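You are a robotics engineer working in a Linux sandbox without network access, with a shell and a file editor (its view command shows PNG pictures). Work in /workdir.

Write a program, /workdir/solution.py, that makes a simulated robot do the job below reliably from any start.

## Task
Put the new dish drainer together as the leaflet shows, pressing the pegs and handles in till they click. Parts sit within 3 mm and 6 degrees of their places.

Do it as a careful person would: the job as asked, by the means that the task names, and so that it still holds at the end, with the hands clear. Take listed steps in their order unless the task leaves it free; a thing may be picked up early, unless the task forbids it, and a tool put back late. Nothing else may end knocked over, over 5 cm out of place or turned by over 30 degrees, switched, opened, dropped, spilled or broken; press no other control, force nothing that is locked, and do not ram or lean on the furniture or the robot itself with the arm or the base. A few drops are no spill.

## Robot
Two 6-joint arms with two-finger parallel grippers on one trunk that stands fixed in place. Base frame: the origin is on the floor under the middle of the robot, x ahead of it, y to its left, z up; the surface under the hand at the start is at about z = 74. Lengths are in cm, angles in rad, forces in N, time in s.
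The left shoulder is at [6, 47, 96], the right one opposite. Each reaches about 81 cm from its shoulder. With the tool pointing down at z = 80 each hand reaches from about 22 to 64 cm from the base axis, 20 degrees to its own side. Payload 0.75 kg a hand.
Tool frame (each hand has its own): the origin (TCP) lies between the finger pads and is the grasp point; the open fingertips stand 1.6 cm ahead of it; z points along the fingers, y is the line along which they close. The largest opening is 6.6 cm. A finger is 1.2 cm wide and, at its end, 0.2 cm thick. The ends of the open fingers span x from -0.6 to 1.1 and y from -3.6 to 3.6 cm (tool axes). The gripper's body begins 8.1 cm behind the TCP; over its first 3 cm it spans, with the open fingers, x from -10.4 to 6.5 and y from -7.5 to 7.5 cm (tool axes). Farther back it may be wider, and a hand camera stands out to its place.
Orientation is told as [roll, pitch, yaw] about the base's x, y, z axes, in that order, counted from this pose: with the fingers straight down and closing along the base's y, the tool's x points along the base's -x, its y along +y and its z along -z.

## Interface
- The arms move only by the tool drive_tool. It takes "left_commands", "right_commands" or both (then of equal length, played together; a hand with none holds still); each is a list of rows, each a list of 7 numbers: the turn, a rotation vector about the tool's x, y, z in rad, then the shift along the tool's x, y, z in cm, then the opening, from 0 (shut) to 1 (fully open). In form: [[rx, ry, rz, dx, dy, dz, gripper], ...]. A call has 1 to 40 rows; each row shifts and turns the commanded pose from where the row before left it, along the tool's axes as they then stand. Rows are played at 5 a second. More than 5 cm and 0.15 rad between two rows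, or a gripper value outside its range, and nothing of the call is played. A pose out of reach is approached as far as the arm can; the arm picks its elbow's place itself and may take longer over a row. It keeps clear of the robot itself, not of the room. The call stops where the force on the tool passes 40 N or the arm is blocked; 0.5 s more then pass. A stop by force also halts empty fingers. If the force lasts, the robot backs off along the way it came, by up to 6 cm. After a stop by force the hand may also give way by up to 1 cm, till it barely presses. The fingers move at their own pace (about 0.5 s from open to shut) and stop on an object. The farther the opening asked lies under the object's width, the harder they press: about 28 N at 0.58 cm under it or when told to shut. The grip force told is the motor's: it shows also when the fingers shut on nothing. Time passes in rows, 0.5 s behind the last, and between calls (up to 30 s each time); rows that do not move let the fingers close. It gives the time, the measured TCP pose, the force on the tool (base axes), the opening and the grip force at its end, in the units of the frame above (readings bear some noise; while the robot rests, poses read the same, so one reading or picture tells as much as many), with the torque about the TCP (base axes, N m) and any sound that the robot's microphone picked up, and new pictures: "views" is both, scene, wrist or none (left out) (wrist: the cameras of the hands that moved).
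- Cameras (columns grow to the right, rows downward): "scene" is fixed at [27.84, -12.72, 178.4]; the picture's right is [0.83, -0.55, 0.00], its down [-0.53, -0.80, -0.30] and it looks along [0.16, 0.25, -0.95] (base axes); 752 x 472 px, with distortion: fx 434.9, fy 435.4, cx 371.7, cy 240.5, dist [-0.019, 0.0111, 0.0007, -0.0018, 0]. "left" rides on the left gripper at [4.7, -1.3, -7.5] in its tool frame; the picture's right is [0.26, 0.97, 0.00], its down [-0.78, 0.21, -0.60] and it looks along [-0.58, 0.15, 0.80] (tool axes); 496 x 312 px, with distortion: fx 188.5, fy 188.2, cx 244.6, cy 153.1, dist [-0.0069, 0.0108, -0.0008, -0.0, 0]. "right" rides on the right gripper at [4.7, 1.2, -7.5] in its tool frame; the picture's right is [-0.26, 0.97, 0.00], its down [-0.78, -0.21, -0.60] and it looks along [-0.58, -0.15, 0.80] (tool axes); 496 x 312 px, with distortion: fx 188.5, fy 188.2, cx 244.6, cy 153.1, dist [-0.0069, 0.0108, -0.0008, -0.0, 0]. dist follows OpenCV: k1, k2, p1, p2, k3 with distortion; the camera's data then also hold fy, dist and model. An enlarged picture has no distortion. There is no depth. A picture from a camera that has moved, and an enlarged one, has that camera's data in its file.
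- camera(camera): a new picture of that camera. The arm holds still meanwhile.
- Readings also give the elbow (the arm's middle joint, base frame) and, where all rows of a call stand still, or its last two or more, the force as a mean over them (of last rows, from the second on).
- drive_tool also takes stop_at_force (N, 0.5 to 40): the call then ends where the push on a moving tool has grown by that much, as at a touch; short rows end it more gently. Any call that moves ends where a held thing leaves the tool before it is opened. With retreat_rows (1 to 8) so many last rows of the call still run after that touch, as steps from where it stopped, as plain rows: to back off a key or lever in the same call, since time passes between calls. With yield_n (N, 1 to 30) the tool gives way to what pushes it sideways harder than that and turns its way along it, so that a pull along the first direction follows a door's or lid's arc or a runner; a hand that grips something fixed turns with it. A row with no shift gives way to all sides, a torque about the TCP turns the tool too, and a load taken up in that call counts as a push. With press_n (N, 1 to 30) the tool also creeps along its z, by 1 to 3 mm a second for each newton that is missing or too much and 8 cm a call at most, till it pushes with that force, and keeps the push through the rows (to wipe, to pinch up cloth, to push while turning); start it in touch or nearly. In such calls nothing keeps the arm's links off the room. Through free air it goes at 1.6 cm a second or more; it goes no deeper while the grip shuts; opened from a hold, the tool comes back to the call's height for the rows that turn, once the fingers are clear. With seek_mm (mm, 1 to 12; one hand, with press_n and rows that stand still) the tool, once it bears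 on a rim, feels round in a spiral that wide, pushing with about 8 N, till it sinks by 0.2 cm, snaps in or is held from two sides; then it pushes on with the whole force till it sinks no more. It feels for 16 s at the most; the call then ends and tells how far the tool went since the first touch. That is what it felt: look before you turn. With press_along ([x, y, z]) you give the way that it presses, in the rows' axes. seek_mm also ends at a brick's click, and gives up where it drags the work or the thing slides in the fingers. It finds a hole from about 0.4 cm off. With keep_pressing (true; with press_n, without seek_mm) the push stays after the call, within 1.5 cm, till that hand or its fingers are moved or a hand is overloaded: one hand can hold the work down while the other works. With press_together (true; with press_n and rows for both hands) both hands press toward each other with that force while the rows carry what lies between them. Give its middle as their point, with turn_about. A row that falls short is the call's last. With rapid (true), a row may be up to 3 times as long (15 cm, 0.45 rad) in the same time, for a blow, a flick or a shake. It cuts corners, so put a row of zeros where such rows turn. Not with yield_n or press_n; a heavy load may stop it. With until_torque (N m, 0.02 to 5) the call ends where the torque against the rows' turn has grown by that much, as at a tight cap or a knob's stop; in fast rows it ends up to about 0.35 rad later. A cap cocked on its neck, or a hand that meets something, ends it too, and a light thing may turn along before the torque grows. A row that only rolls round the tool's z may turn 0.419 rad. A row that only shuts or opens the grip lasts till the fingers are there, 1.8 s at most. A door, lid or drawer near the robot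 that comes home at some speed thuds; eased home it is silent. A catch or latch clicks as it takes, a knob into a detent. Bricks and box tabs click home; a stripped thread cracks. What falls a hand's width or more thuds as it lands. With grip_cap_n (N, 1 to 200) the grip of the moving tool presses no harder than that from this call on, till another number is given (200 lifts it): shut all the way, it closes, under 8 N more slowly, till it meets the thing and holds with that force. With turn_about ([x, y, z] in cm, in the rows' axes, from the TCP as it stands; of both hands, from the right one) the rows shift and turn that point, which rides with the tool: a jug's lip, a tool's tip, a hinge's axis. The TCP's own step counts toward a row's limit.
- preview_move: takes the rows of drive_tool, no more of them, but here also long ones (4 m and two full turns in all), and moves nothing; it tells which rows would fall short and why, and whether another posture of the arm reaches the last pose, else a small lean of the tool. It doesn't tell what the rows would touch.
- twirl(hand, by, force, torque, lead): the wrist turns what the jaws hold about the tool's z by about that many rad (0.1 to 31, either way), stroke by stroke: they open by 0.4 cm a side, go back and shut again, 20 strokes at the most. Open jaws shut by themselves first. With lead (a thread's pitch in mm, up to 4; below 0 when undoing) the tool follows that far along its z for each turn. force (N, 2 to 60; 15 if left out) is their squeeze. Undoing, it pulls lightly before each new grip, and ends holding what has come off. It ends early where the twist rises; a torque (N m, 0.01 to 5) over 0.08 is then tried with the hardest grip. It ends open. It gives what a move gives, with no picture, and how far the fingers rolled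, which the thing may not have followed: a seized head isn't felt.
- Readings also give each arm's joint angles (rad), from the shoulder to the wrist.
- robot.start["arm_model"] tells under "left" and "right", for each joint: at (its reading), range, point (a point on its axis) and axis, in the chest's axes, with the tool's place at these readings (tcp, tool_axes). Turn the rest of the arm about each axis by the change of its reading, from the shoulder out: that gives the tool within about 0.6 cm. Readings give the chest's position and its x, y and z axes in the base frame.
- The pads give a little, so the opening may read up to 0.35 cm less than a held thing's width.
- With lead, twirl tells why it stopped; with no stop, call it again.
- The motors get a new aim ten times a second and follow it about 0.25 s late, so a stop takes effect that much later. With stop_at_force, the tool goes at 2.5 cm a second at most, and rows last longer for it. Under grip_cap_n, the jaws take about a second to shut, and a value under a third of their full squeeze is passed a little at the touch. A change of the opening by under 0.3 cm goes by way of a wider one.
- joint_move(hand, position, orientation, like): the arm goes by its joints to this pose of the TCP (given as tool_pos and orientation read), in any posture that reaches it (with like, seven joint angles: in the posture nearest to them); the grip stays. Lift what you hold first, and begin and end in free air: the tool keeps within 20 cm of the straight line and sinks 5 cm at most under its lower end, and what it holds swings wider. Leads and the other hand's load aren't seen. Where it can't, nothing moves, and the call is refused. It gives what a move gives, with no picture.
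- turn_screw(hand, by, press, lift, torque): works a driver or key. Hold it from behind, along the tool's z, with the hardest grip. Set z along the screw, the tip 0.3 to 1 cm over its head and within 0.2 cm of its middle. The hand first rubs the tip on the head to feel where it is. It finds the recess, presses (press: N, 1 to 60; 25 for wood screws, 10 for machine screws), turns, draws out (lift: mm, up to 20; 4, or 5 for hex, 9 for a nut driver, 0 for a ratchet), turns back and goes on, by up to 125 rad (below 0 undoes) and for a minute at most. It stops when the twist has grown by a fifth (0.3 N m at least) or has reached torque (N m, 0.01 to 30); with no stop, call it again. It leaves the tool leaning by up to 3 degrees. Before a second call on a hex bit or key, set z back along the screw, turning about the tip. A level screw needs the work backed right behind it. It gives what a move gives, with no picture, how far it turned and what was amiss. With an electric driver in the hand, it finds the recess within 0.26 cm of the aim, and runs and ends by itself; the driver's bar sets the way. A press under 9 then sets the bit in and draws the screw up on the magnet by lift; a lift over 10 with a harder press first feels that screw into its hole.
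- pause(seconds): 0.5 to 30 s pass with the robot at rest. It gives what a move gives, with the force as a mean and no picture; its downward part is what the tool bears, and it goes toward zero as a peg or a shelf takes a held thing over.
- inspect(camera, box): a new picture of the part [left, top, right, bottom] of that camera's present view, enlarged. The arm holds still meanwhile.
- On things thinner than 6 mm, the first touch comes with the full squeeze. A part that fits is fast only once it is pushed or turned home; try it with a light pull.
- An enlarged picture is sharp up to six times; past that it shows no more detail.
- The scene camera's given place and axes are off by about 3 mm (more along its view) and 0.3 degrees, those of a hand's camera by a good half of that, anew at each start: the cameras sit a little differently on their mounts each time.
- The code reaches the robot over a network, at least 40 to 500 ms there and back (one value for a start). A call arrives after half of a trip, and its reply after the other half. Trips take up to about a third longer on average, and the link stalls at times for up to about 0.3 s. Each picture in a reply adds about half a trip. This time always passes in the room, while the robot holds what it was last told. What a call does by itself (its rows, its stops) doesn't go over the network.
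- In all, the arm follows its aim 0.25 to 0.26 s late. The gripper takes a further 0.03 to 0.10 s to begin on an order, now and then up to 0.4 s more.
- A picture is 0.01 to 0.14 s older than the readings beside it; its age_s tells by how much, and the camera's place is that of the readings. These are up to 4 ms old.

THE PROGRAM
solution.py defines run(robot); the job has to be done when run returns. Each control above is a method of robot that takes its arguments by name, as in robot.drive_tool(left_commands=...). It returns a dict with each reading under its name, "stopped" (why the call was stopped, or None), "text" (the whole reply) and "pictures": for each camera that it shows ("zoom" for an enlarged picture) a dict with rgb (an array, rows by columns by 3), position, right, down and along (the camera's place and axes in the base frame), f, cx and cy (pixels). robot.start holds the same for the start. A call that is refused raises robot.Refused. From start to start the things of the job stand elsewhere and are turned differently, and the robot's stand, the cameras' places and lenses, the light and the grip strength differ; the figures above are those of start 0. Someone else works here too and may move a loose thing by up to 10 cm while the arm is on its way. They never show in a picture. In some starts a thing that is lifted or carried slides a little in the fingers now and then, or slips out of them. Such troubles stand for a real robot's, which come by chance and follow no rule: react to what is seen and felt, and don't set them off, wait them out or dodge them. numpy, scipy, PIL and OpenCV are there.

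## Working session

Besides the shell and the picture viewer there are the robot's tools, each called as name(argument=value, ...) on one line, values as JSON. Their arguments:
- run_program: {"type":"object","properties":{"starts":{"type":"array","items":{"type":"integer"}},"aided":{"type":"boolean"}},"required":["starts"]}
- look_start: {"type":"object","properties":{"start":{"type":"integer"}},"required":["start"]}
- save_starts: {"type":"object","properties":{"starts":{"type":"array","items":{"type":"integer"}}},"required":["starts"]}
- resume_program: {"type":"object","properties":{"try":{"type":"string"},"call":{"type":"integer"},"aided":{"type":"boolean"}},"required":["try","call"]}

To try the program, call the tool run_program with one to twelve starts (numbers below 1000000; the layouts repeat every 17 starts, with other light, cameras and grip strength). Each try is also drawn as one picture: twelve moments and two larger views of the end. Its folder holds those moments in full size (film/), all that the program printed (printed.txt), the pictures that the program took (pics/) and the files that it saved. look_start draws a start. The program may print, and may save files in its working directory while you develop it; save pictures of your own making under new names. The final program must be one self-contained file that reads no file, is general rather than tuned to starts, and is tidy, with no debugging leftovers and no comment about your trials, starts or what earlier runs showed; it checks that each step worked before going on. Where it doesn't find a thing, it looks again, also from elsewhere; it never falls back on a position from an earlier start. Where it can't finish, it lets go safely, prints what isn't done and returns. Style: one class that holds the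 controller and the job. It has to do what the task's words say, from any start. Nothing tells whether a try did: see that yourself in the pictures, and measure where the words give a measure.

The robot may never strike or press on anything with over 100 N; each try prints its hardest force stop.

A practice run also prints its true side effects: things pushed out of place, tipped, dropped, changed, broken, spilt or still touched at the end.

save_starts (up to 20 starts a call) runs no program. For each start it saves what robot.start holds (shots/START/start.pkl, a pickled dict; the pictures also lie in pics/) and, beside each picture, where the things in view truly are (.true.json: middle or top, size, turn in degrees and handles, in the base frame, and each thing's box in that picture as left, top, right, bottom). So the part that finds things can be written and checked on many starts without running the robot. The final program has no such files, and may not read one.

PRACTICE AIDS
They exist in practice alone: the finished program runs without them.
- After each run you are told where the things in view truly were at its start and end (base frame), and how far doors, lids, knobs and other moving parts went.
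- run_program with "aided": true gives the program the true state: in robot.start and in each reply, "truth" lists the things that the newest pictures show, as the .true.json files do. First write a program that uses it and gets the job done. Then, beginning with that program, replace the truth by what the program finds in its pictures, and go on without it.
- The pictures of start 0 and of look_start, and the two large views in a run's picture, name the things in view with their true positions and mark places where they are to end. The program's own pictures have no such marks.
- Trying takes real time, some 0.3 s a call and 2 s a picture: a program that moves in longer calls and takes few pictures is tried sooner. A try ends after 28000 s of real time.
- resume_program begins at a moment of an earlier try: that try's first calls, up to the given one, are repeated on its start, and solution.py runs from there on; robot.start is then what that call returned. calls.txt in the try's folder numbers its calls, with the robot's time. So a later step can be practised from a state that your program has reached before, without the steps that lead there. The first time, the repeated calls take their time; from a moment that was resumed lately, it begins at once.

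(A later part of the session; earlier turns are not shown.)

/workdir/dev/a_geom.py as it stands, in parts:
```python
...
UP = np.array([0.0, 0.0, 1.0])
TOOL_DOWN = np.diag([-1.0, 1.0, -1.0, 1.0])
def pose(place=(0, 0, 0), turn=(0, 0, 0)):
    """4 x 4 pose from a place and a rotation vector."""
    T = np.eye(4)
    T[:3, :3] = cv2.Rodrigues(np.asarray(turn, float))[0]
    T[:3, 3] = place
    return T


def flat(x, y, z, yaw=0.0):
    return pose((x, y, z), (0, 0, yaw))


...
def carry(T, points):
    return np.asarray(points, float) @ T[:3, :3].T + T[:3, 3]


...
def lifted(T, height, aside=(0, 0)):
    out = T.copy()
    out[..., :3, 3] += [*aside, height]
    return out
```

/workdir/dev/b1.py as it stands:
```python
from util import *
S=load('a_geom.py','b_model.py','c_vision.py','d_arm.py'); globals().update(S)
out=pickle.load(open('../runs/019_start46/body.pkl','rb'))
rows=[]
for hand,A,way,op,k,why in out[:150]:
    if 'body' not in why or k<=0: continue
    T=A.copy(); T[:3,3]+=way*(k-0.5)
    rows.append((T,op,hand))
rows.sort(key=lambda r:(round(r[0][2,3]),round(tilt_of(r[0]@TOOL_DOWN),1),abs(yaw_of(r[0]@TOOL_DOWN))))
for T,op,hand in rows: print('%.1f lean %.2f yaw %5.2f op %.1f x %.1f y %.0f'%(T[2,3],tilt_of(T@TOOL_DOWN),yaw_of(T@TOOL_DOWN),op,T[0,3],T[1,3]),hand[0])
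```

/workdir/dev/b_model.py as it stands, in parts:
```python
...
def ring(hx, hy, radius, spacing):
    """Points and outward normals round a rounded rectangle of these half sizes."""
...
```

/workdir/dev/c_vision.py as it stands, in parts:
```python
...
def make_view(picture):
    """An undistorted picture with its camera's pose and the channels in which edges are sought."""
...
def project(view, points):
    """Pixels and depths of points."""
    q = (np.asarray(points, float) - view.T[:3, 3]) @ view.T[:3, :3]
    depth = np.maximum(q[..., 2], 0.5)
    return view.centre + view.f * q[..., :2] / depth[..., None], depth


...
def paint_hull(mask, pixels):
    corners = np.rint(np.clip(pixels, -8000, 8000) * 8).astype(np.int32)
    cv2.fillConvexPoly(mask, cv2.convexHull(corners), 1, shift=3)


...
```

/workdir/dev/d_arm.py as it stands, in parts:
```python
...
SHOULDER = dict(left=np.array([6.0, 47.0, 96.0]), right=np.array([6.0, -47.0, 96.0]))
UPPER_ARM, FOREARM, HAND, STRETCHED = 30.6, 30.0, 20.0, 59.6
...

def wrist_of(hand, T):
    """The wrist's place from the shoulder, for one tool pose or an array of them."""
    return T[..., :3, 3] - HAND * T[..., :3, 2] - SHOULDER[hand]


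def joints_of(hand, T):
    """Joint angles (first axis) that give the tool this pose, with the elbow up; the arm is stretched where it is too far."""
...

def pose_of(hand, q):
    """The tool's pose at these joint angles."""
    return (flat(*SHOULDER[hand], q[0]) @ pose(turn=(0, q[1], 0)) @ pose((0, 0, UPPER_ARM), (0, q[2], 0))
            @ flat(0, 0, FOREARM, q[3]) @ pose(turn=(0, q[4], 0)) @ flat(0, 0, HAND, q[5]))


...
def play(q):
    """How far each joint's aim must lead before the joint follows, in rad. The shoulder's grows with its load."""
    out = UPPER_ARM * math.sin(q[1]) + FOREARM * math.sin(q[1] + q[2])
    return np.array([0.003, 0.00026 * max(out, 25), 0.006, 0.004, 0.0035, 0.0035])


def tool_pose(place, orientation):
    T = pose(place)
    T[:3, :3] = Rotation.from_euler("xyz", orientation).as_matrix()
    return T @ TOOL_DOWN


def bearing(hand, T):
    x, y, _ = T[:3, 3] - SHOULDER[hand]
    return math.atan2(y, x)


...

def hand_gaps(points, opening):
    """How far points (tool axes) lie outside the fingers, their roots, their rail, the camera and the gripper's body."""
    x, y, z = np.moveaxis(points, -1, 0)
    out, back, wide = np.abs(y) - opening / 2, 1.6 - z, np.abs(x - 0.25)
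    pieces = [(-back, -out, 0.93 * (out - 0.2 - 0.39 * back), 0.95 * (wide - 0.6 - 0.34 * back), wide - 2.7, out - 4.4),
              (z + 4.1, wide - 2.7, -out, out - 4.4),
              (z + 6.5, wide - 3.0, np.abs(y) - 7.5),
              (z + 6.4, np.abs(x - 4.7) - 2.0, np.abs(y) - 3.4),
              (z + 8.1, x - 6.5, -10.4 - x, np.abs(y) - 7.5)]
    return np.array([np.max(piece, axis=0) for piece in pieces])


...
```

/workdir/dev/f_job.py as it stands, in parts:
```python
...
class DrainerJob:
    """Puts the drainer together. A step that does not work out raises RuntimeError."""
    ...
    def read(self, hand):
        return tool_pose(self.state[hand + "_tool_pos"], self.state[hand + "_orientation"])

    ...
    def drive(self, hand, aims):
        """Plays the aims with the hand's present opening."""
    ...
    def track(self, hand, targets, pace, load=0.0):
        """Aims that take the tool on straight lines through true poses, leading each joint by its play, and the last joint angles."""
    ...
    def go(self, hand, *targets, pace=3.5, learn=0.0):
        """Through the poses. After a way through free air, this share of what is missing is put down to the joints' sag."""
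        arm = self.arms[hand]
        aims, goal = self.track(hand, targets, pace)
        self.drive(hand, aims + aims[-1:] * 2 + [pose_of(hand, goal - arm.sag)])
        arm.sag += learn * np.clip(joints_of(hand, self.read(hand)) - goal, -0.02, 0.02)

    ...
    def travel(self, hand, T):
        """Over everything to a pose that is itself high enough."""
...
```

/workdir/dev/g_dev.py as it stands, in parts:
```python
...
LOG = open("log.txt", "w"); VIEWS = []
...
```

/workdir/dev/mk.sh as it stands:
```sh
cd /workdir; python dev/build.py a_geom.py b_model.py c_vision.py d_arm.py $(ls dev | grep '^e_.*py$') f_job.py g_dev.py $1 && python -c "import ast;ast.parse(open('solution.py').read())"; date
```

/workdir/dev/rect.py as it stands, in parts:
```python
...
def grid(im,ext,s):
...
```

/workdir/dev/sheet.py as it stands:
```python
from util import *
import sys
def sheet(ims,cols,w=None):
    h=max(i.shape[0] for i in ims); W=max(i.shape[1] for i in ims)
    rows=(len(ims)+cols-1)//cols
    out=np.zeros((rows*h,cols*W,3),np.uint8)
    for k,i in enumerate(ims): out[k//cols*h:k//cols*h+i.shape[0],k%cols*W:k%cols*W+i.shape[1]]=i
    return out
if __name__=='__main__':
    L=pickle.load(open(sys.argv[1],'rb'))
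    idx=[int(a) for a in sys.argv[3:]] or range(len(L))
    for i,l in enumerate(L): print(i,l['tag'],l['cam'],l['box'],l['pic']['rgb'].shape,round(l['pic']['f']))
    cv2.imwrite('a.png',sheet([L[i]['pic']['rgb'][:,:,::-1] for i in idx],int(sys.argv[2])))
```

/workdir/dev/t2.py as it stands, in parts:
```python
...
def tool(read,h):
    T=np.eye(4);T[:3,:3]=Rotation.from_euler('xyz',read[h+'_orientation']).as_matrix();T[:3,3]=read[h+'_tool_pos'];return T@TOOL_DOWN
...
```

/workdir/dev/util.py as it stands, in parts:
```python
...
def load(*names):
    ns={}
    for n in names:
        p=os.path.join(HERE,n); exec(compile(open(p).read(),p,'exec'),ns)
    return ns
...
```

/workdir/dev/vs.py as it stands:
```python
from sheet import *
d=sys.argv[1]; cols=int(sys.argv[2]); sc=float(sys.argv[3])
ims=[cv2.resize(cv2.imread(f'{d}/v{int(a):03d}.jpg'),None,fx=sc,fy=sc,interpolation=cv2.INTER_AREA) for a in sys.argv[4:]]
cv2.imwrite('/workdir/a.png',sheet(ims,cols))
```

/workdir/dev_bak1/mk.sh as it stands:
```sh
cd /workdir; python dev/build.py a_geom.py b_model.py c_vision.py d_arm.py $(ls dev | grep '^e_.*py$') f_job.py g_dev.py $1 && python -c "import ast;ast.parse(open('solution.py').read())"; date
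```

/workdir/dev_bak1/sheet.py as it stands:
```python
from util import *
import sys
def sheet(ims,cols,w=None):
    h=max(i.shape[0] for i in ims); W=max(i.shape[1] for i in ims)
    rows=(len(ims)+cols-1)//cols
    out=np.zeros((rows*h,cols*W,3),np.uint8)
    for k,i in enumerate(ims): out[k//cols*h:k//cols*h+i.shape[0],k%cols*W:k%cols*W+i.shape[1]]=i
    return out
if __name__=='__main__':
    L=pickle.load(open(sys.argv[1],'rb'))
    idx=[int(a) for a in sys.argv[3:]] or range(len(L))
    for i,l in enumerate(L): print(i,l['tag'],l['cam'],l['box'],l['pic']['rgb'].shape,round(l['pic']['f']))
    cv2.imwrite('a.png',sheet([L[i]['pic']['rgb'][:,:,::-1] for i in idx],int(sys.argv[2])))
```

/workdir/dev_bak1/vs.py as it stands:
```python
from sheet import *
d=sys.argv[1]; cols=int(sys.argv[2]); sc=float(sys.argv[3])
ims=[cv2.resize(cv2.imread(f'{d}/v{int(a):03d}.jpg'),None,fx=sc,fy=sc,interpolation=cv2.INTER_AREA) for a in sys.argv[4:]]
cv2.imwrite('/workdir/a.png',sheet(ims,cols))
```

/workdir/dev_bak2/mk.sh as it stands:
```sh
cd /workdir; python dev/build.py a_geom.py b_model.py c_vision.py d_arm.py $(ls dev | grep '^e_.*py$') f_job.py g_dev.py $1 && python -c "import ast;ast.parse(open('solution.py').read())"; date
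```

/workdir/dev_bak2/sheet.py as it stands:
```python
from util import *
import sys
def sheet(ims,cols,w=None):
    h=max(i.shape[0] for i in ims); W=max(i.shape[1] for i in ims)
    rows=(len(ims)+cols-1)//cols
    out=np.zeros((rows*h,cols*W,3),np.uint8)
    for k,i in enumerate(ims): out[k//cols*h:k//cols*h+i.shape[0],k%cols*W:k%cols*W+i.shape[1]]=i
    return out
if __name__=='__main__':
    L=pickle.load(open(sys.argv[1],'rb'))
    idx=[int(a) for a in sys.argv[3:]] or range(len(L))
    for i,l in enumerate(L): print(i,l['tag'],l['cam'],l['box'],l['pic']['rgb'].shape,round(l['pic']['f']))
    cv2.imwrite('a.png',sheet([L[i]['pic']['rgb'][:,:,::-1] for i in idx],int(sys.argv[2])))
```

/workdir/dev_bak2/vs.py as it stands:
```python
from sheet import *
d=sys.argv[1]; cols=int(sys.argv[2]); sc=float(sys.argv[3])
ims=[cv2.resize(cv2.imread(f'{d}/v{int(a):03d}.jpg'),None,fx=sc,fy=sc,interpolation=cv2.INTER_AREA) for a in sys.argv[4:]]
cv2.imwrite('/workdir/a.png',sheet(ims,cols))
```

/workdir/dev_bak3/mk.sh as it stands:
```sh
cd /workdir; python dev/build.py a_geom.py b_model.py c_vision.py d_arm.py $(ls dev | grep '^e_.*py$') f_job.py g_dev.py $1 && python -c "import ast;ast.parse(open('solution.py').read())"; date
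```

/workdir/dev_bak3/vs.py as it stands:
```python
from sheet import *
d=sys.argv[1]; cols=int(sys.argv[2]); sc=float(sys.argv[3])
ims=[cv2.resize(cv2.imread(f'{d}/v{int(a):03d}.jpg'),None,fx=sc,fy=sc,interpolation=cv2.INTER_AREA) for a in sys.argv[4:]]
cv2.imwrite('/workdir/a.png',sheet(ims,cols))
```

```bash
cd /workdir; cat > dev/x5.py <<'E'

def run(robot):
    job = DrainerJob(robot); np.set_printoptions(precision=2, suppress=True)
    out = []
    for hand in ('right', 'left'):
        s = 1 if hand == 'left' else -1; arm = job.arms[hand]
        for x, y, lean in [(36, 30, 0), (42, 15, 0), (48, 8, 0.1), (52, 2, 0.36)]:
            b = bearing(hand, pose((x, s * y, 0)))
            T = flat(x, s * y, 90, b) @ pose(turn=(0, -lean, 0)) @ TOOL_DOWN
            job.travel(hand, T)
            q = joints_of(hand, T); p = play(q); res = []
            for sign in (1, -1, 1):
                job.drive(hand, [pose_of(hand, q - arm.sag - sign * p * k) for k in (3, 3, 3, 2.2, 1.5, 0.8, 0.3, 0, 0, 0)])
                res.append(joints_of(hand, job.read(hand)) - q)
            h = (res[1] - (res[0] + res[2]) / 2) / 2
            line_ = '%s %d play/model %s' % (hand[0], np.linalg.norm(wrist_of(hand, T)), h / p)
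            for swing in (1.1, 2.5):
                job.go(hand, lifted(T, 8), lifted(T, 1.3), pace=1.5, learn=0.5)
                for n, gain in enumerate((0.8, 0.5, 0.4, 0.3)):
                    aims, goal = job.track(hand, [T], 1.2)
                    lead = play(goal) * np.where(joints_of(hand, lifted(pose_of(hand, goal), -1)) - goal > -0.0008, 1, -1)
                    seq = [-1.1] * 3 + [1] * 3 + [0] if swing < 2 else [-2.5, -2.5, -2.5, 0, 0.6, 1, 1, 1, 0]
                    job.drive(hand, aims[:-1] + [pose_of(hand, goal - arm.sag + k * lead) for k in seq])
                    arm.sag += (gain if swing < 2 else 0.9) * np.clip(joints_of(hand, job.read(hand)) - goal, -0.02, 0.02)
                    miss = job.tool(hand)[:3, 3] - T[:3, 3]
                    if math.hypot(*miss[:2]) < 0.12 and abs(miss[2]) < 0.3: break
                job.go(hand, lifted(T, -0.95), pace=0.3)
                m2 = (job.tool(hand)[:3, 3] - lifted(T, -0.95)[:3, 3]) @ flat(0, 0, 0, b)[:3, :3]
                line_ += ' | n%d %s' % (n + 1, m2); out.append((swing, n + 1, miss, m2, h / p))
            print(line_, file=LOG, flush=True)
    pickle.dump(out, open('play.pkl', 'wb'))
E
sh dev/mk.sh x5.py
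```

```text
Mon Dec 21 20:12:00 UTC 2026
```

run_program(starts=[37,48,50,49])

```text
start 37: the program ran to its end; ended at 278 s after 103 calls; force stops 0; side effects: none; picture: runs/021_start37/film.png
truly, at the start (base frame, cm): drainer base middle [47.3, -3.9, 75.2], turned -89.0 degrees; tall plate hoop middle [54.5, 33.9, 79.1], turned -90.0 degrees; tall plate hoop middle [40.5, 26.9, 79.1], turned -90.0 degrees; tall plate hoop middle [54.5, 19.9, 79.1], turned -90.0 degrees; low plate hoop middle [40.5, 33.9, 77.7], turned -90.0 degrees; low plate hoop middle [54.5, 26.9, 77.7], turned -90.0 degrees; low plate hoop middle [40.5, 19.9, 77.7], turned -90.0 degrees; cutlery cup middle [54.6, -31.5, 79.1], turned -89.0 degrees; cutlery cup middle [30.3, -12.7, 78.7], turned -110.0 degrees; tumbler peg middle [34.6, -31.0, 79.1], turned 91.0 degrees; tumbler peg middle [34.7, -36.0, 79.1], turned 91.0 degrees; tumbler peg middle [34.9, -41.0, 79.1], turned 91.0 degrees; tumbler peg middle [35.0, -46.0, 79.1], turned 91.0 degrees; drainer handle middle [51.3, -40.1, 77.6], turned -89.0 degrees; drainer handle middle [51.5, -46.1, 77.6], turned -89.0 degrees; peg packing tray middle [45.3, -38.3, 74.8], turned -89.0 degrees
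truly, at the end (base frame, cm): drainer base middle [47.3, -3.9, 75.2], turned -89.0 degrees; tall plate hoop middle [54.5, 33.9, 79.1], turned -90.0 degrees; tall plate hoop middle [40.5, 26.9, 79.1], turned -90.0 degrees; tall plate hoop middle [54.5, 19.9, 79.1], turned -90.0 degrees; low plate hoop middle [40.5, 33.9, 77.7], turned -90.0 degrees; low plate hoop middle [54.5, 26.9, 77.7], turned -90.0 degrees; low plate hoop middle [40.5, 19.9, 77.7], turned -90.0 degrees; cutlery cup middle [54.6, -31.5, 79.1], turned -89.0 degrees; cutlery cup middle [30.3, -12.7, 78.7], turned -110.0 degrees; tumbler peg middle [34.6, -31.0, 79.1], turned 91.0 degrees; tumbler peg middle [34.7, -36.0, 79.1], turned 91.0 degrees; tumbler peg middle [34.9, -41.0, 79.1], turned 91.0 degrees; tumbler peg middle [35.0, -46.0, 79.1], turned 91.0 degrees; drainer handle middle [51.3, -40.1, 77.6], turned -89.0 degrees; drainer handle middle [51.5, -46.1, 77.6], turned -89.0 degrees; drainer leaflet middle [76.8, -0.5, 87.3], turned -99.0 degrees

start 48: the program ran to its end; ended at 250 s after 98 calls; force stops 0; side effects: none; picture: runs/021_start48/film.png
truly, at the start (base frame, cm): drainer base middle [47.7, 7.7, 75.2], turned -173.0 degrees; tall plate hoop middle [58.6, 41.6, 79.1], turned -93.0 degrees; tall plate hoop middle [44.3, 35.5, 79.1], turned -93.0 degrees; tall plate hoop middle [57.8, 27.7, 79.1], turned -93.0 degrees; low plate hoop middle [44.7, 42.4, 77.7], turned -93.0 degrees; low plate hoop middle [58.2, 34.7, 77.7], turned -93.0 degrees; low plate hoop middle [43.8, 28.5, 77.7], turned -93.0 degrees; cutlery cup middle [50.4, -25.6, 79.1], turned 10.0 degrees; cutlery cup middle [42.3, -10.6, 78.7], turned -14.0 degrees; tumbler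 peg middle [39.7, -21.5, 79.1], turned 92.0 degrees; tumbler peg middle [39.9, -26.5, 79.1], turned 92.0 degrees; tumbler peg middle [40.1, -31.5, 79.1], turned 92.0 degrees; tumbler peg middle [40.3, -36.5, 79.1], turned 92.0 degrees; drainer handle middle [56.5, -30.4, 77.6], turned -88.0 degrees; drainer handle middle [56.8, -36.4, 77.6], turned -88.0 degrees; peg packing tray middle [50.5, -28.6, 74.8], turned -88.0 degrees
truly, at the end (base frame, cm): drainer base middle [47.7, 7.7, 75.2], turned -173.0 degrees; tall plate hoop middle [58.6, 41.6, 79.1], turned -93.0 degrees; tall plate hoop middle [44.3, 35.5, 79.1], turned -93.0 degrees; tall plate hoop middle [57.8, 27.7, 79.1], turned -93.0 degrees; low plate hoop middle [44.7, 42.4, 77.7], turned -93.0 degrees; low plate hoop middle [58.2, 34.7, 77.7], turned -93.0 degrees; low plate hoop middle [43.8, 28.5, 77.7], turned -93.0 degrees; cutlery cup middle [50.4, -25.6, 79.1], turned 10.0 degrees; cutlery cup middle [42.3, -10.6, 78.7], turned -14.0 degrees; tumbler peg middle [39.7, -21.5, 79.1], turned 92.0 degrees; tumbler peg middle [39.9, -26.5, 79.1], turned 92.0 degrees; tumbler peg middle [40.1, -31.5, 79.1], turned 92.0 degrees; tumbler peg middle [40.3, -36.5, 79.1], turned 92.0 degrees; drainer handle middle [56.5, -30.4, 77.6], turned -88.0 degrees; drainer handle middle [56.8, -36.4, 77.6], turned -88.0 degrees; drainer leaflet middle [81.7, 10.8, 87.3], turned -100.0 degrees

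start 50: the program ran to its end; ended at 253 s after 93 calls; force stops 0; side effects: none; picture: runs/021_start50/film.png
truly, at the start (base frame, cm): drainer base middle [49.1, 11.0, 75.2], turned -87.0 degrees; tall plate hoop middle [52.5, 48.5, 79.1], turned -90.0 degrees; tall plate hoop middle [38.5, 41.5, 79.1], turned -90.0 degrees; tall plate hoop middle [52.5, 34.5, 79.1], turned -90.0 degrees; low plate hoop middle [38.5, 48.5, 77.7], turned -90.0 degrees; low plate hoop middle [52.5, 41.5, 77.7], turned -90.0 degrees; low plate hoop middle [38.5, 34.5, 77.7], turned -90.0 degrees; cutlery cup middle [55.0, -15.0, 79.1], turned -90.0 degrees; cutlery cup middle [34.4, -39.3, 78.7], turned 34.0 degrees; tumbler peg middle [35.0, -14.0, 79.1], turned 90.0 degrees; tumbler peg middle [35.0, -19.0, 79.1], turned 90.0 degrees; tumbler peg middle [35.0, -24.0, 79.1], turned 90.0 degrees; tumbler peg middle [35.0, -29.0, 79.1], turned 90.0 degrees; drainer handle middle [51.5, -23.5, 77.6], turned -90.0 degrees; drainer handle middle [51.5, -29.5, 77.6], turned -90.0 degrees; hoop packing tray middle [45.5, 41.5, 74.8], turned -90.0 degrees
truly, at the end (base frame, cm): drainer base middle [49.1, 11.0, 75.2], turned -87.0 degrees; tall plate hoop middle [52.5, 48.5, 79.1], turned -90.0 degrees; tall plate hoop middle [38.5, 41.5, 79.1], turned -90.0 degrees; tall plate hoop middle [52.5, 34.5, 79.1], turned -90.0 degrees; low plate hoop middle [38.5, 48.5, 77.7], turned -90.0 degrees; low plate hoop middle [52.5, 41.5, 77.7], turned -90.0 degrees; low plate hoop middle [38.5, 34.5, 77.7], turned -90.0 degrees; cutlery cup middle [55.0, -15.0, 79.1], turned -90.0 degrees; cutlery cup middle [34.4, -39.3, 78.7], turned 34.0 degrees; tumbler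 peg middle [35.0, -14.0, 79.1], turned 90.0 degrees; tumbler peg middle [35.0, -19.0, 79.1], turned 90.0 degrees; tumbler peg middle [35.0, -24.0, 79.1], turned 90.0 degrees; tumbler peg middle [35.0, -29.0, 79.1], turned 90.0 degrees; drainer handle middle [51.5, -23.5, 77.6], turned -90.0 degrees; drainer handle middle [51.5, -29.5, 77.6], turned -90.0 degrees; drainer leaflet middle [76.5, 3.0, 87.3], turned -92.0 degrees

start 49: the program ran to its end; ended at 253 s after 89 calls; force stops 0; side effects: none; picture: runs/021_start49/film.png
truly, at the start (base frame, cm): drainer base middle [50.8, 0.3, 75.2], turned -84.0 degrees; tall plate hoop middle [52.5, 40.2, 79.1], turned -86.0 degrees; tall plate hoop middle [39.0, 32.2, 79.1], turned -86.0 degrees; tall plate hoop middle [53.5, 26.2, 79.1], turned -86.0 degrees; low plate hoop middle [38.5, 39.2, 77.7], turned -86.0 degrees; low plate hoop middle [53.0, 33.2, 77.7], turned -86.0 degrees; low plate hoop middle [39.5, 25.2, 77.7], turned -86.0 degrees; cutlery cup middle [42.3, -29.2, 79.1], turned -99.0 degrees; cutlery cup middle [32.2, -47.4, 78.7], turned -147.0 degrees; tumbler peg middle [35.0, -24.0, 79.1], turned 90.0 degrees; tumbler peg middle [35.0, -29.0, 79.1], turned 90.0 degrees; tumbler peg middle [35.0, -34.0, 79.1], turned 90.0 degrees; tumbler peg middle [35.0, -39.0, 79.1], turned 90.0 degrees; drainer handle middle [51.5, -33.5, 77.6], turned -90.0 degrees; drainer handle middle [51.5, -39.5, 77.6], turned -90.0 degrees; peg packing tray middle [45.5, -31.5, 74.8], turned -90.0 degrees
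truly, at the end (base frame, cm): drainer base middle [50.8, 0.3, 75.2], turned -84.0 degrees; tall plate hoop middle [52.5, 40.2, 79.1], turned -86.0 degrees; tall plate hoop middle [39.0, 32.2, 79.1], turned -86.0 degrees; tall plate hoop middle [53.5, 26.2, 79.1], turned -86.0 degrees; low plate hoop middle [38.5, 39.2, 77.7], turned -86.0 degrees; low plate hoop middle [53.0, 33.2, 77.7], turned -86.0 degrees; low plate hoop middle [39.5, 25.2, 77.7], turned -86.0 degrees; cutlery cup middle [42.3, -29.2, 79.1], turned -99.0 degrees; cutlery cup middle [32.2, -47.4, 78.7], turned -147.0 degrees; tumbler peg middle [35.0, -24.0, 79.1], turned 90.0 degrees; tumbler peg middle [35.0, -29.0, 79.1], turned 90.0 degrees; tumbler peg middle [35.0, -34.0, 79.1], turned 90.0 degrees; tumbler peg middle [35.0, -39.0, 79.1], turned 90.0 degrees; drainer handle middle [51.5, -33.5, 77.6], turned -90.0 degrees; drainer handle middle [51.5, -39.5, 77.6], turned -90.0 degrees; drainer leaflet middle [75.9, -3.0, 87.3], turned -88.0 degrees
```

```bash
cd /workdir; for s in 37 48 50 49; do echo $s; grep 'play/model' runs/021_start$s/log.txt | sed 's/play.model//; s/  */ /g'; done; python - <<'E'
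import pickle,glob,numpy as np
R=sum([pickle.load(open(f,'rb')) for f in glob.glob('runs/021*/play.pkl')],[])
for sw in (1.1,2.5):
    r=[x for x in R if x[0]==sw]; m=np.array([x[3] for x in r]); print(sw,np.mean([x[1] for x in r]),m.mean(0).round(2),m.std(0).round(2),np.abs(m).max(0).round(2))
E
```

```text
37
r 37 [0.57 1.27 1.09 0.22 0.62 1.5 ] | n4 [ 0.12 -0.15 0.01] | n1 [ 0.1 -0.09 0.05]
r 50 [ 0.32 0.96 1.34 0.2 0.48 -0.01] | n1 [-0.08 -0.06 -0.22] | n1 [ 0.01 -0.02 0.08]
r 57 [0.6 1.04 0.14 0.65 0.21 0.37] | n1 [ 0.12 -0.02 0.15] | n4 [-0.17 -0.06 -0.38]
r 58 [ 0.33 0.69 0.69 0.65 -0.41 -0.04] | n4 [ 0.05 -0.25 -0.05] | n1 [-0.08 -0.09 -0.73]
l 37 [0.58 1.02 0.57 0.91 1.76 0.53] | n1 [ 0.03 -0.15 -0.01] | n1 [ 0.01 -0.19 0.04]
l 50 [ 0.62 0.96 0.59 0.41 1.13 -0.04] | n4 [ 0.16 -0. 0.06] | n3 [ 0.03 -0.04 0.13]
l 57 [0.97 0.92 0.4 0.68 0.11 0.81] | n2 [ 0.24 -0.07 0.58] | n4 [-0.09 -0.05 0.04]
l 58 [ 0.72 1.28 -0.18 0.09 0.65 1.03] | n4 [ 0.01 -0.11 -0.03] | n1 [ 0.04 -0.01 -0.13]
48
r 37 [ 1.15 1.21 0.79 -0.07 1.13 0.6 ] | n1 [-0.02 -0.04 0.09] | n1 [-0.1 -0.01 0.08]
r 50 [0.29 1.21 0.35 0.21 0.73 1.1 ] | n2 [0.05 0.07 0. ] | n1 [ 0.17 -0.07 0.14]
r 57 [0.53 1.15 0.46 0.35 0.76 0.72] | n4 [-0.12 -0.08 -0.23] | n2 [ 0.22 -0.04 0.3 ]
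r 58 [0.49 1.17 0.06 0.58 0.43 1.01] | n2 [0.18 0. 0.24] | n2 [-0.01 -0.06 -0.19]
l 37 [ 0.77 1.27 0.98 0.44 0.5 -0.1 ] | n2 [-0.01 -0. -0.06] | n1 [-0.03 -0.02 0.02]
l 50 [ 0.39 1.08 0.64 1.18 0.54 -0.23] | n2 [ 0.09 -0.03 -0.1 ] | n1 [0.12 0.03 0.01]
l 57 [0.6 1.19 0.05 0.38 1.24 0.92] | n2 [ 0.04 -0.16 -0.04] | n1 [ 0.01 -0.18 0.02]
l 58 [0.71 1.21 0.64 0.69 0.97 0.32] | n4 [-0.13 -0.21 -0.2 ] | n4 [ 0.18 -0.24 0.11]
50
r 37 [0.38 0.96 0.8 0.43 0.75 0.08] | n2 [ 0.01 -0.02 0. ] | n3 [ 0.03 -0.04 -0.03]
r 50 [ 0.61 1.17 0.38 0.41 1.31 -0.13] | n1 [ 0.03 0.01 -0.21] | n3 [0.15 0.03 0.12]
r 57 [ 0.02 1.22 -0.26 0.89 1.31 -0.32] | n2 [ 0.16 -0.02 0.31] | n1 [ 0.07 -0.05 0.04]
r 58 [0.47 1.17 0.41 0.62 0.41 0.36] | n1 [-0.16 -0.14 -0.1 ] | n1 [0.01 0. 0.19]
l 37 [1.02 1.29 0.7 0.1 1.21 0.67] | n1 [-0.17 -0.06 -0.22] | n1 [ 0.06 -0.06 -0.03]
l 50 [0.63 0.99 0.92 0.45 0.23 0.66] | n1 [ 0. 0. -0.04] | n2 [ 0.19 -0.02 0.23]
l 57 [ 0.78 1.13 0.03 -0.05 1.01 0.39] | n1 [ 0.05 -0.04 -0.09] | n4 [ 0. -0.06 -0.34]
l 58 [ 0.76 1.08 -0.53 0.18 0.76 -0.21] | n1 [-0.04 0.03 -0.06] | n2 [ 0.04 0.01 -0.31]
49
r 37 [0.82 1.13 1.01 0.71 1.1 0.58] | n1 [ 0.01 0.04 -0.02] | n2 [-0.07 -0.04 -0.22]
r 50 [ 1.21 1.31 0.26 -0.15 1.08 0.95] | n1 [ 0.01 0.04 -0.14] | n1 [ 0.15 -0.01 0.01]
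r 57 [ 1.12 1.3 -0.2 0.19 1.49 0.85] | n1 [-0.03 -0.02 -0.03] | n3 [ 0.11 -0.12 0.15]
r 58 [ 1.06 1.1 -0.01 -0.34 0.76 0.85] | n2 [-0.06 -0.01 0.06] | n2 [-0. 0.01 -0.18]
l 37 [0.51 1.45 0.39 1.01 1.34 0.69] | n1 [-0.02 0.03 0.01] | n1 [-0.03 -0.07 0.06]
l 50 [ 0.63 1.14 0.71 -0.14 0.92 0.23] | n2 [0.15 0.08 0.19] | n1 [ 0.06 -0.11 0.12]
l 57 [0.84 1.09 0.57 0.47 0.48 0.61] | n1 [ 0.14 -0.1 -0.09] | n1 [ 0.05 -0.07 0.07]
l 58 [0.53 1.17 0.4 0.85 0.67 0.04] | n1 [ 0.03 -0.03 -0.09] | n2 [-0.02 -0.09 -0.02]
1.1 1.875 [ 0.03 -0.05 -0.01] [0.1  0.08 0.17] [0.24 0.25 0.58]
2.5 1.84375 [ 0.04 -0.06 -0.02] [0.09 0.06 0.2 ] [0.22 0.24 0.73]
```

```bash
cd /workdir; grep 'hand peg_tray' runs/017_start50/log.txt | head -4;  grep -h 'hand peg_tray' runs/017_start*/log.txt | awk '{print $4, $7}' | sort -n | awk '{printf "%s/%s ", $1,$2}' | cut -c1-900; echo; python dev/vs.py runs/017_start50 2 0.75 69 70 71 72
```

```text
469/222 hand peg_tray 0.73 [-0.05 -0.49 0.30 | 1.5 -0.4 -2.5] #60
472/224 hand peg_tray 0.62 [0.01 -0.49 0.30 | 1.5 -0.2 -2.8] #61
566/258 hand peg_tray 0.58 [-0.18 -0.26 0.85 | 1.9 0.5 -2.7] #69
569/260 hand peg_tray 0.56 [0.14 -0.45 0.65 | 2.4 1.5 -3.6] #70
0.39/0.63 0.40/0.75 0.41/0.86 0.44/0.76 0.53/1.00 0.54/0.18 0.54/0.22 0.54/0.96 0.55/0.85 0.55/0.99 0.56/0.61 0.56/0.65 0.58/0.85 0.59/0.10 0.59/0.17 0.60/0.03 0.61/-0.11 0.61/-0.14 0.61/-0.15 0.61/0.12 0.61/0.15 0.61/0.21 0.61/0.60 0.62/0.30 0.62/0.90 0.63/-0.01 0.63/-0.10 0.63/0.09 0.63/0.19 0.64/-0.12 0.64/-0.12 0.64/0.12 0.64/0.45 0.65/-0.01 0.65/-0.08 0.65/-0.09 0.65/-0.27 0.65/0.14 0.65/0.16 0.65/0.16 0.66/0.02 0.66/0.09 0.66/0.09 0.66/0.09 0.66/0.20 0.66/0.23 0.66/0.35 0.66/0.37 0.67/0.13 0.68/-0.19 0.68/0.04 0.68/0.28 0.69/-0.13 0.69/-0.21 0.69/0.07 0.69/0.11 0.69/0.12 0.69/0.15 0.70/0.01 0.70/0.03 0.70/0.05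 0.70/0.09 0.70/0.12 0.70/0.12 0.70/0.12 0.70/0.37 0.71/0.10 0.71/0.13 0.71/0.28 0.71/0.35 0.71/0.38 0.71/0.42 0.72/-0.09 0.72/0.06 0.72/0.08 0.72/0.09 0.72/0.11 0.72/0.41 0.73/-0.14 0.73/0.09 0.73/0.30 0.74/-0.13 0.74/-0.26 0.74/0.34 0.74/0.35 0.75/0.01 0.75/0.17 0.76/0.02 0.
```

View /workdir/a.png

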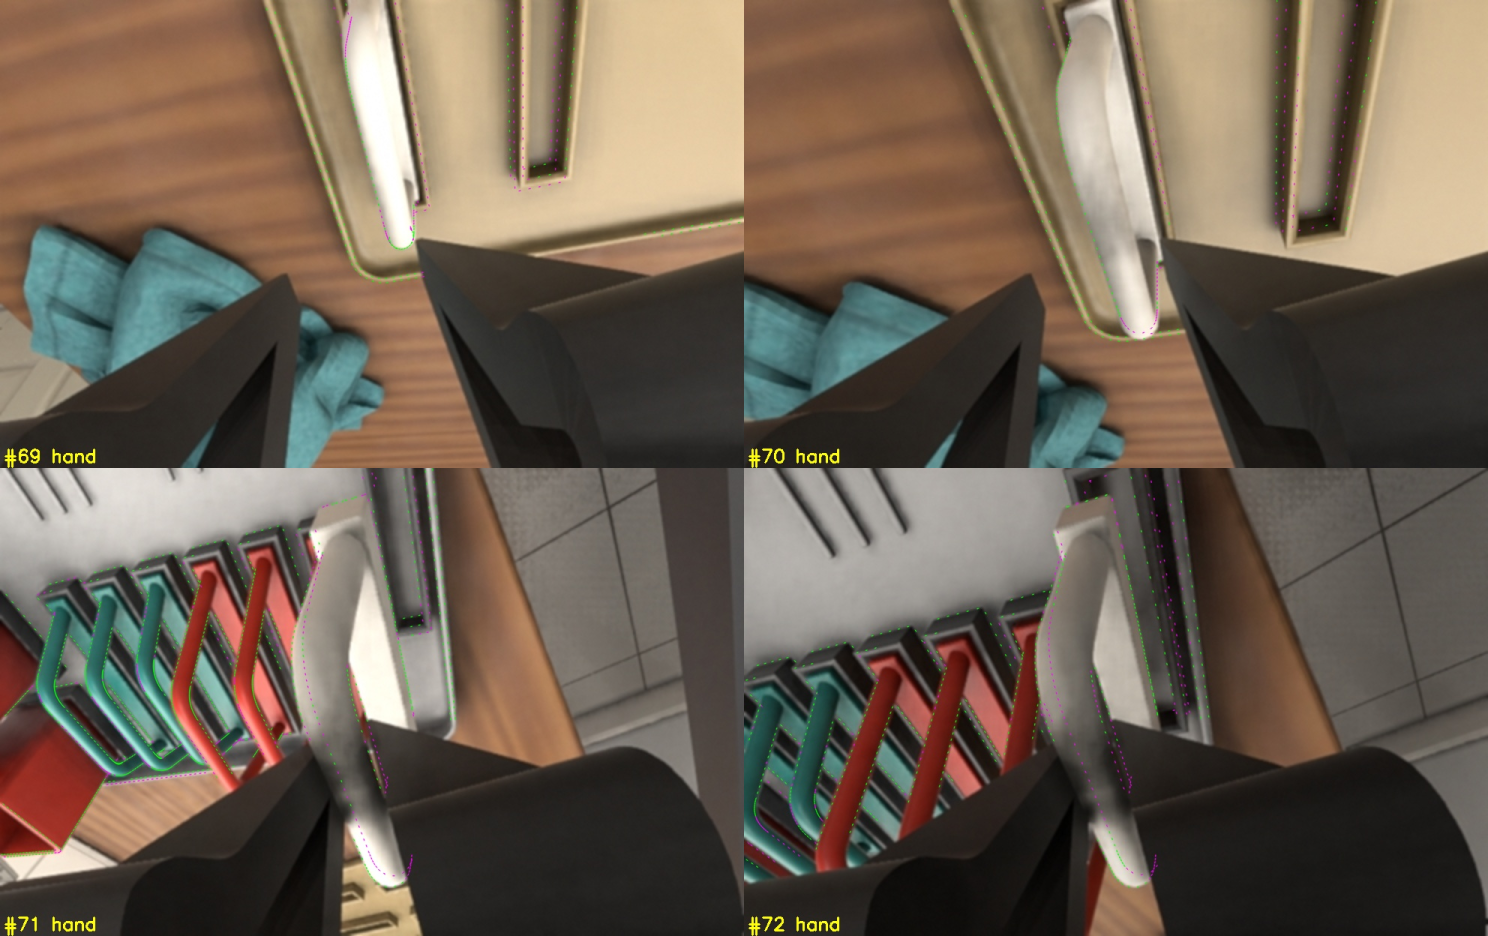

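```bash
cd /workdir/dev; python - <<'E'
import re
def sub(f,a,b,n=1):
    s=open(f).read(); assert s.count(a)>=1,(f,a); assert n!=1 or s.count(a)==1,(f,a,s.count(a)); open(f,'w').write(s.replace(a,b))
# --- body keep-out
sub('d_arm.py','''

def wrist_of(hand, T):''','''# The robot keeps this hull of the hand (tool axes) out of its own body, which ends at this x and this z.
HULL = np.vstack([grid([-1.8, 1.8], [-4.2, 4.2], [1.6]), grid([-3, 3], [-6.2, 6.2], [-2.5, -6]), grid([-3, 6.8], [-6.2, 6.2], [-9])])
BODY_ENDS = np.array([[17.3], [84.3]])


def wrist_of(hand, T):''')
sub('d_arm.py','''def pose_of(hand, q):''','''def body_gap(T):
    """How far the hand stays from the robot's body, for one tool pose or an array of them."""
    return (T[..., ::2, :3] @ HULL.T + T[..., ::2, 3:] - BODY_ENDS).max(-2).min(-1)


def pose_of(hand, q):''')
sub('d_arm.py','''def hand_gaps(points, opening):''','''def hide_arm(view, hand, tool, elbow):
    """Marks the pixels of the scene camera's view that this arm covers."""
    joints = [(SHOULDER[hand] - 12 * UP, 11), (SHOULDER[hand], 7), (elbow, 7.5), (carry(tool, -HAND * UP), 6),
              (carry(tool, (0, 0, -11)), 10.5), (tool[:3, 3], 4)]
    circle = ring(1, 1, 1, 0.4)[1] @ view.T[:3, :3].T
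    for pair in zip(joints, joints[1:]):
        paint_hull(view.hidden, project(view, np.vstack([np.add(centre, radius * circle) for centre, radius in pair]))[0])


def hand_gaps(points, opening):''')
E
cat >> b1.py <<'E'
g=np.array([body_gap(r[0]) for r in rows]); print('gap at the true limit',np.percentile(g,[0,10,50,90,100]))
from sheet import sheet
ims=[]
for L in (1,6,4,12):
    st=pickle.load(open(f'../shots/{L}/start.pkl','rb')); v=make_view(st['pictures']['scene'])
    for h in SHOULDER: hide_arm(v,h,tool_pose(st[h+'_tool_pos'],st[h+'_orientation']),st[h+'_elbow'])
    im=v.rgb[:,:,::-1].copy(); im[v.hidden>0]=im[v.hidden>0]*0.8+[0,50,0]; ims.append(im.astype(np.uint8))
cv2.imwrite('../a.png',sheet(ims,2))
E
python b1.py | tail -1
```

```text
gap at the true limit [-2.739 -1.628 -0.8   -0.287  1.107]
```

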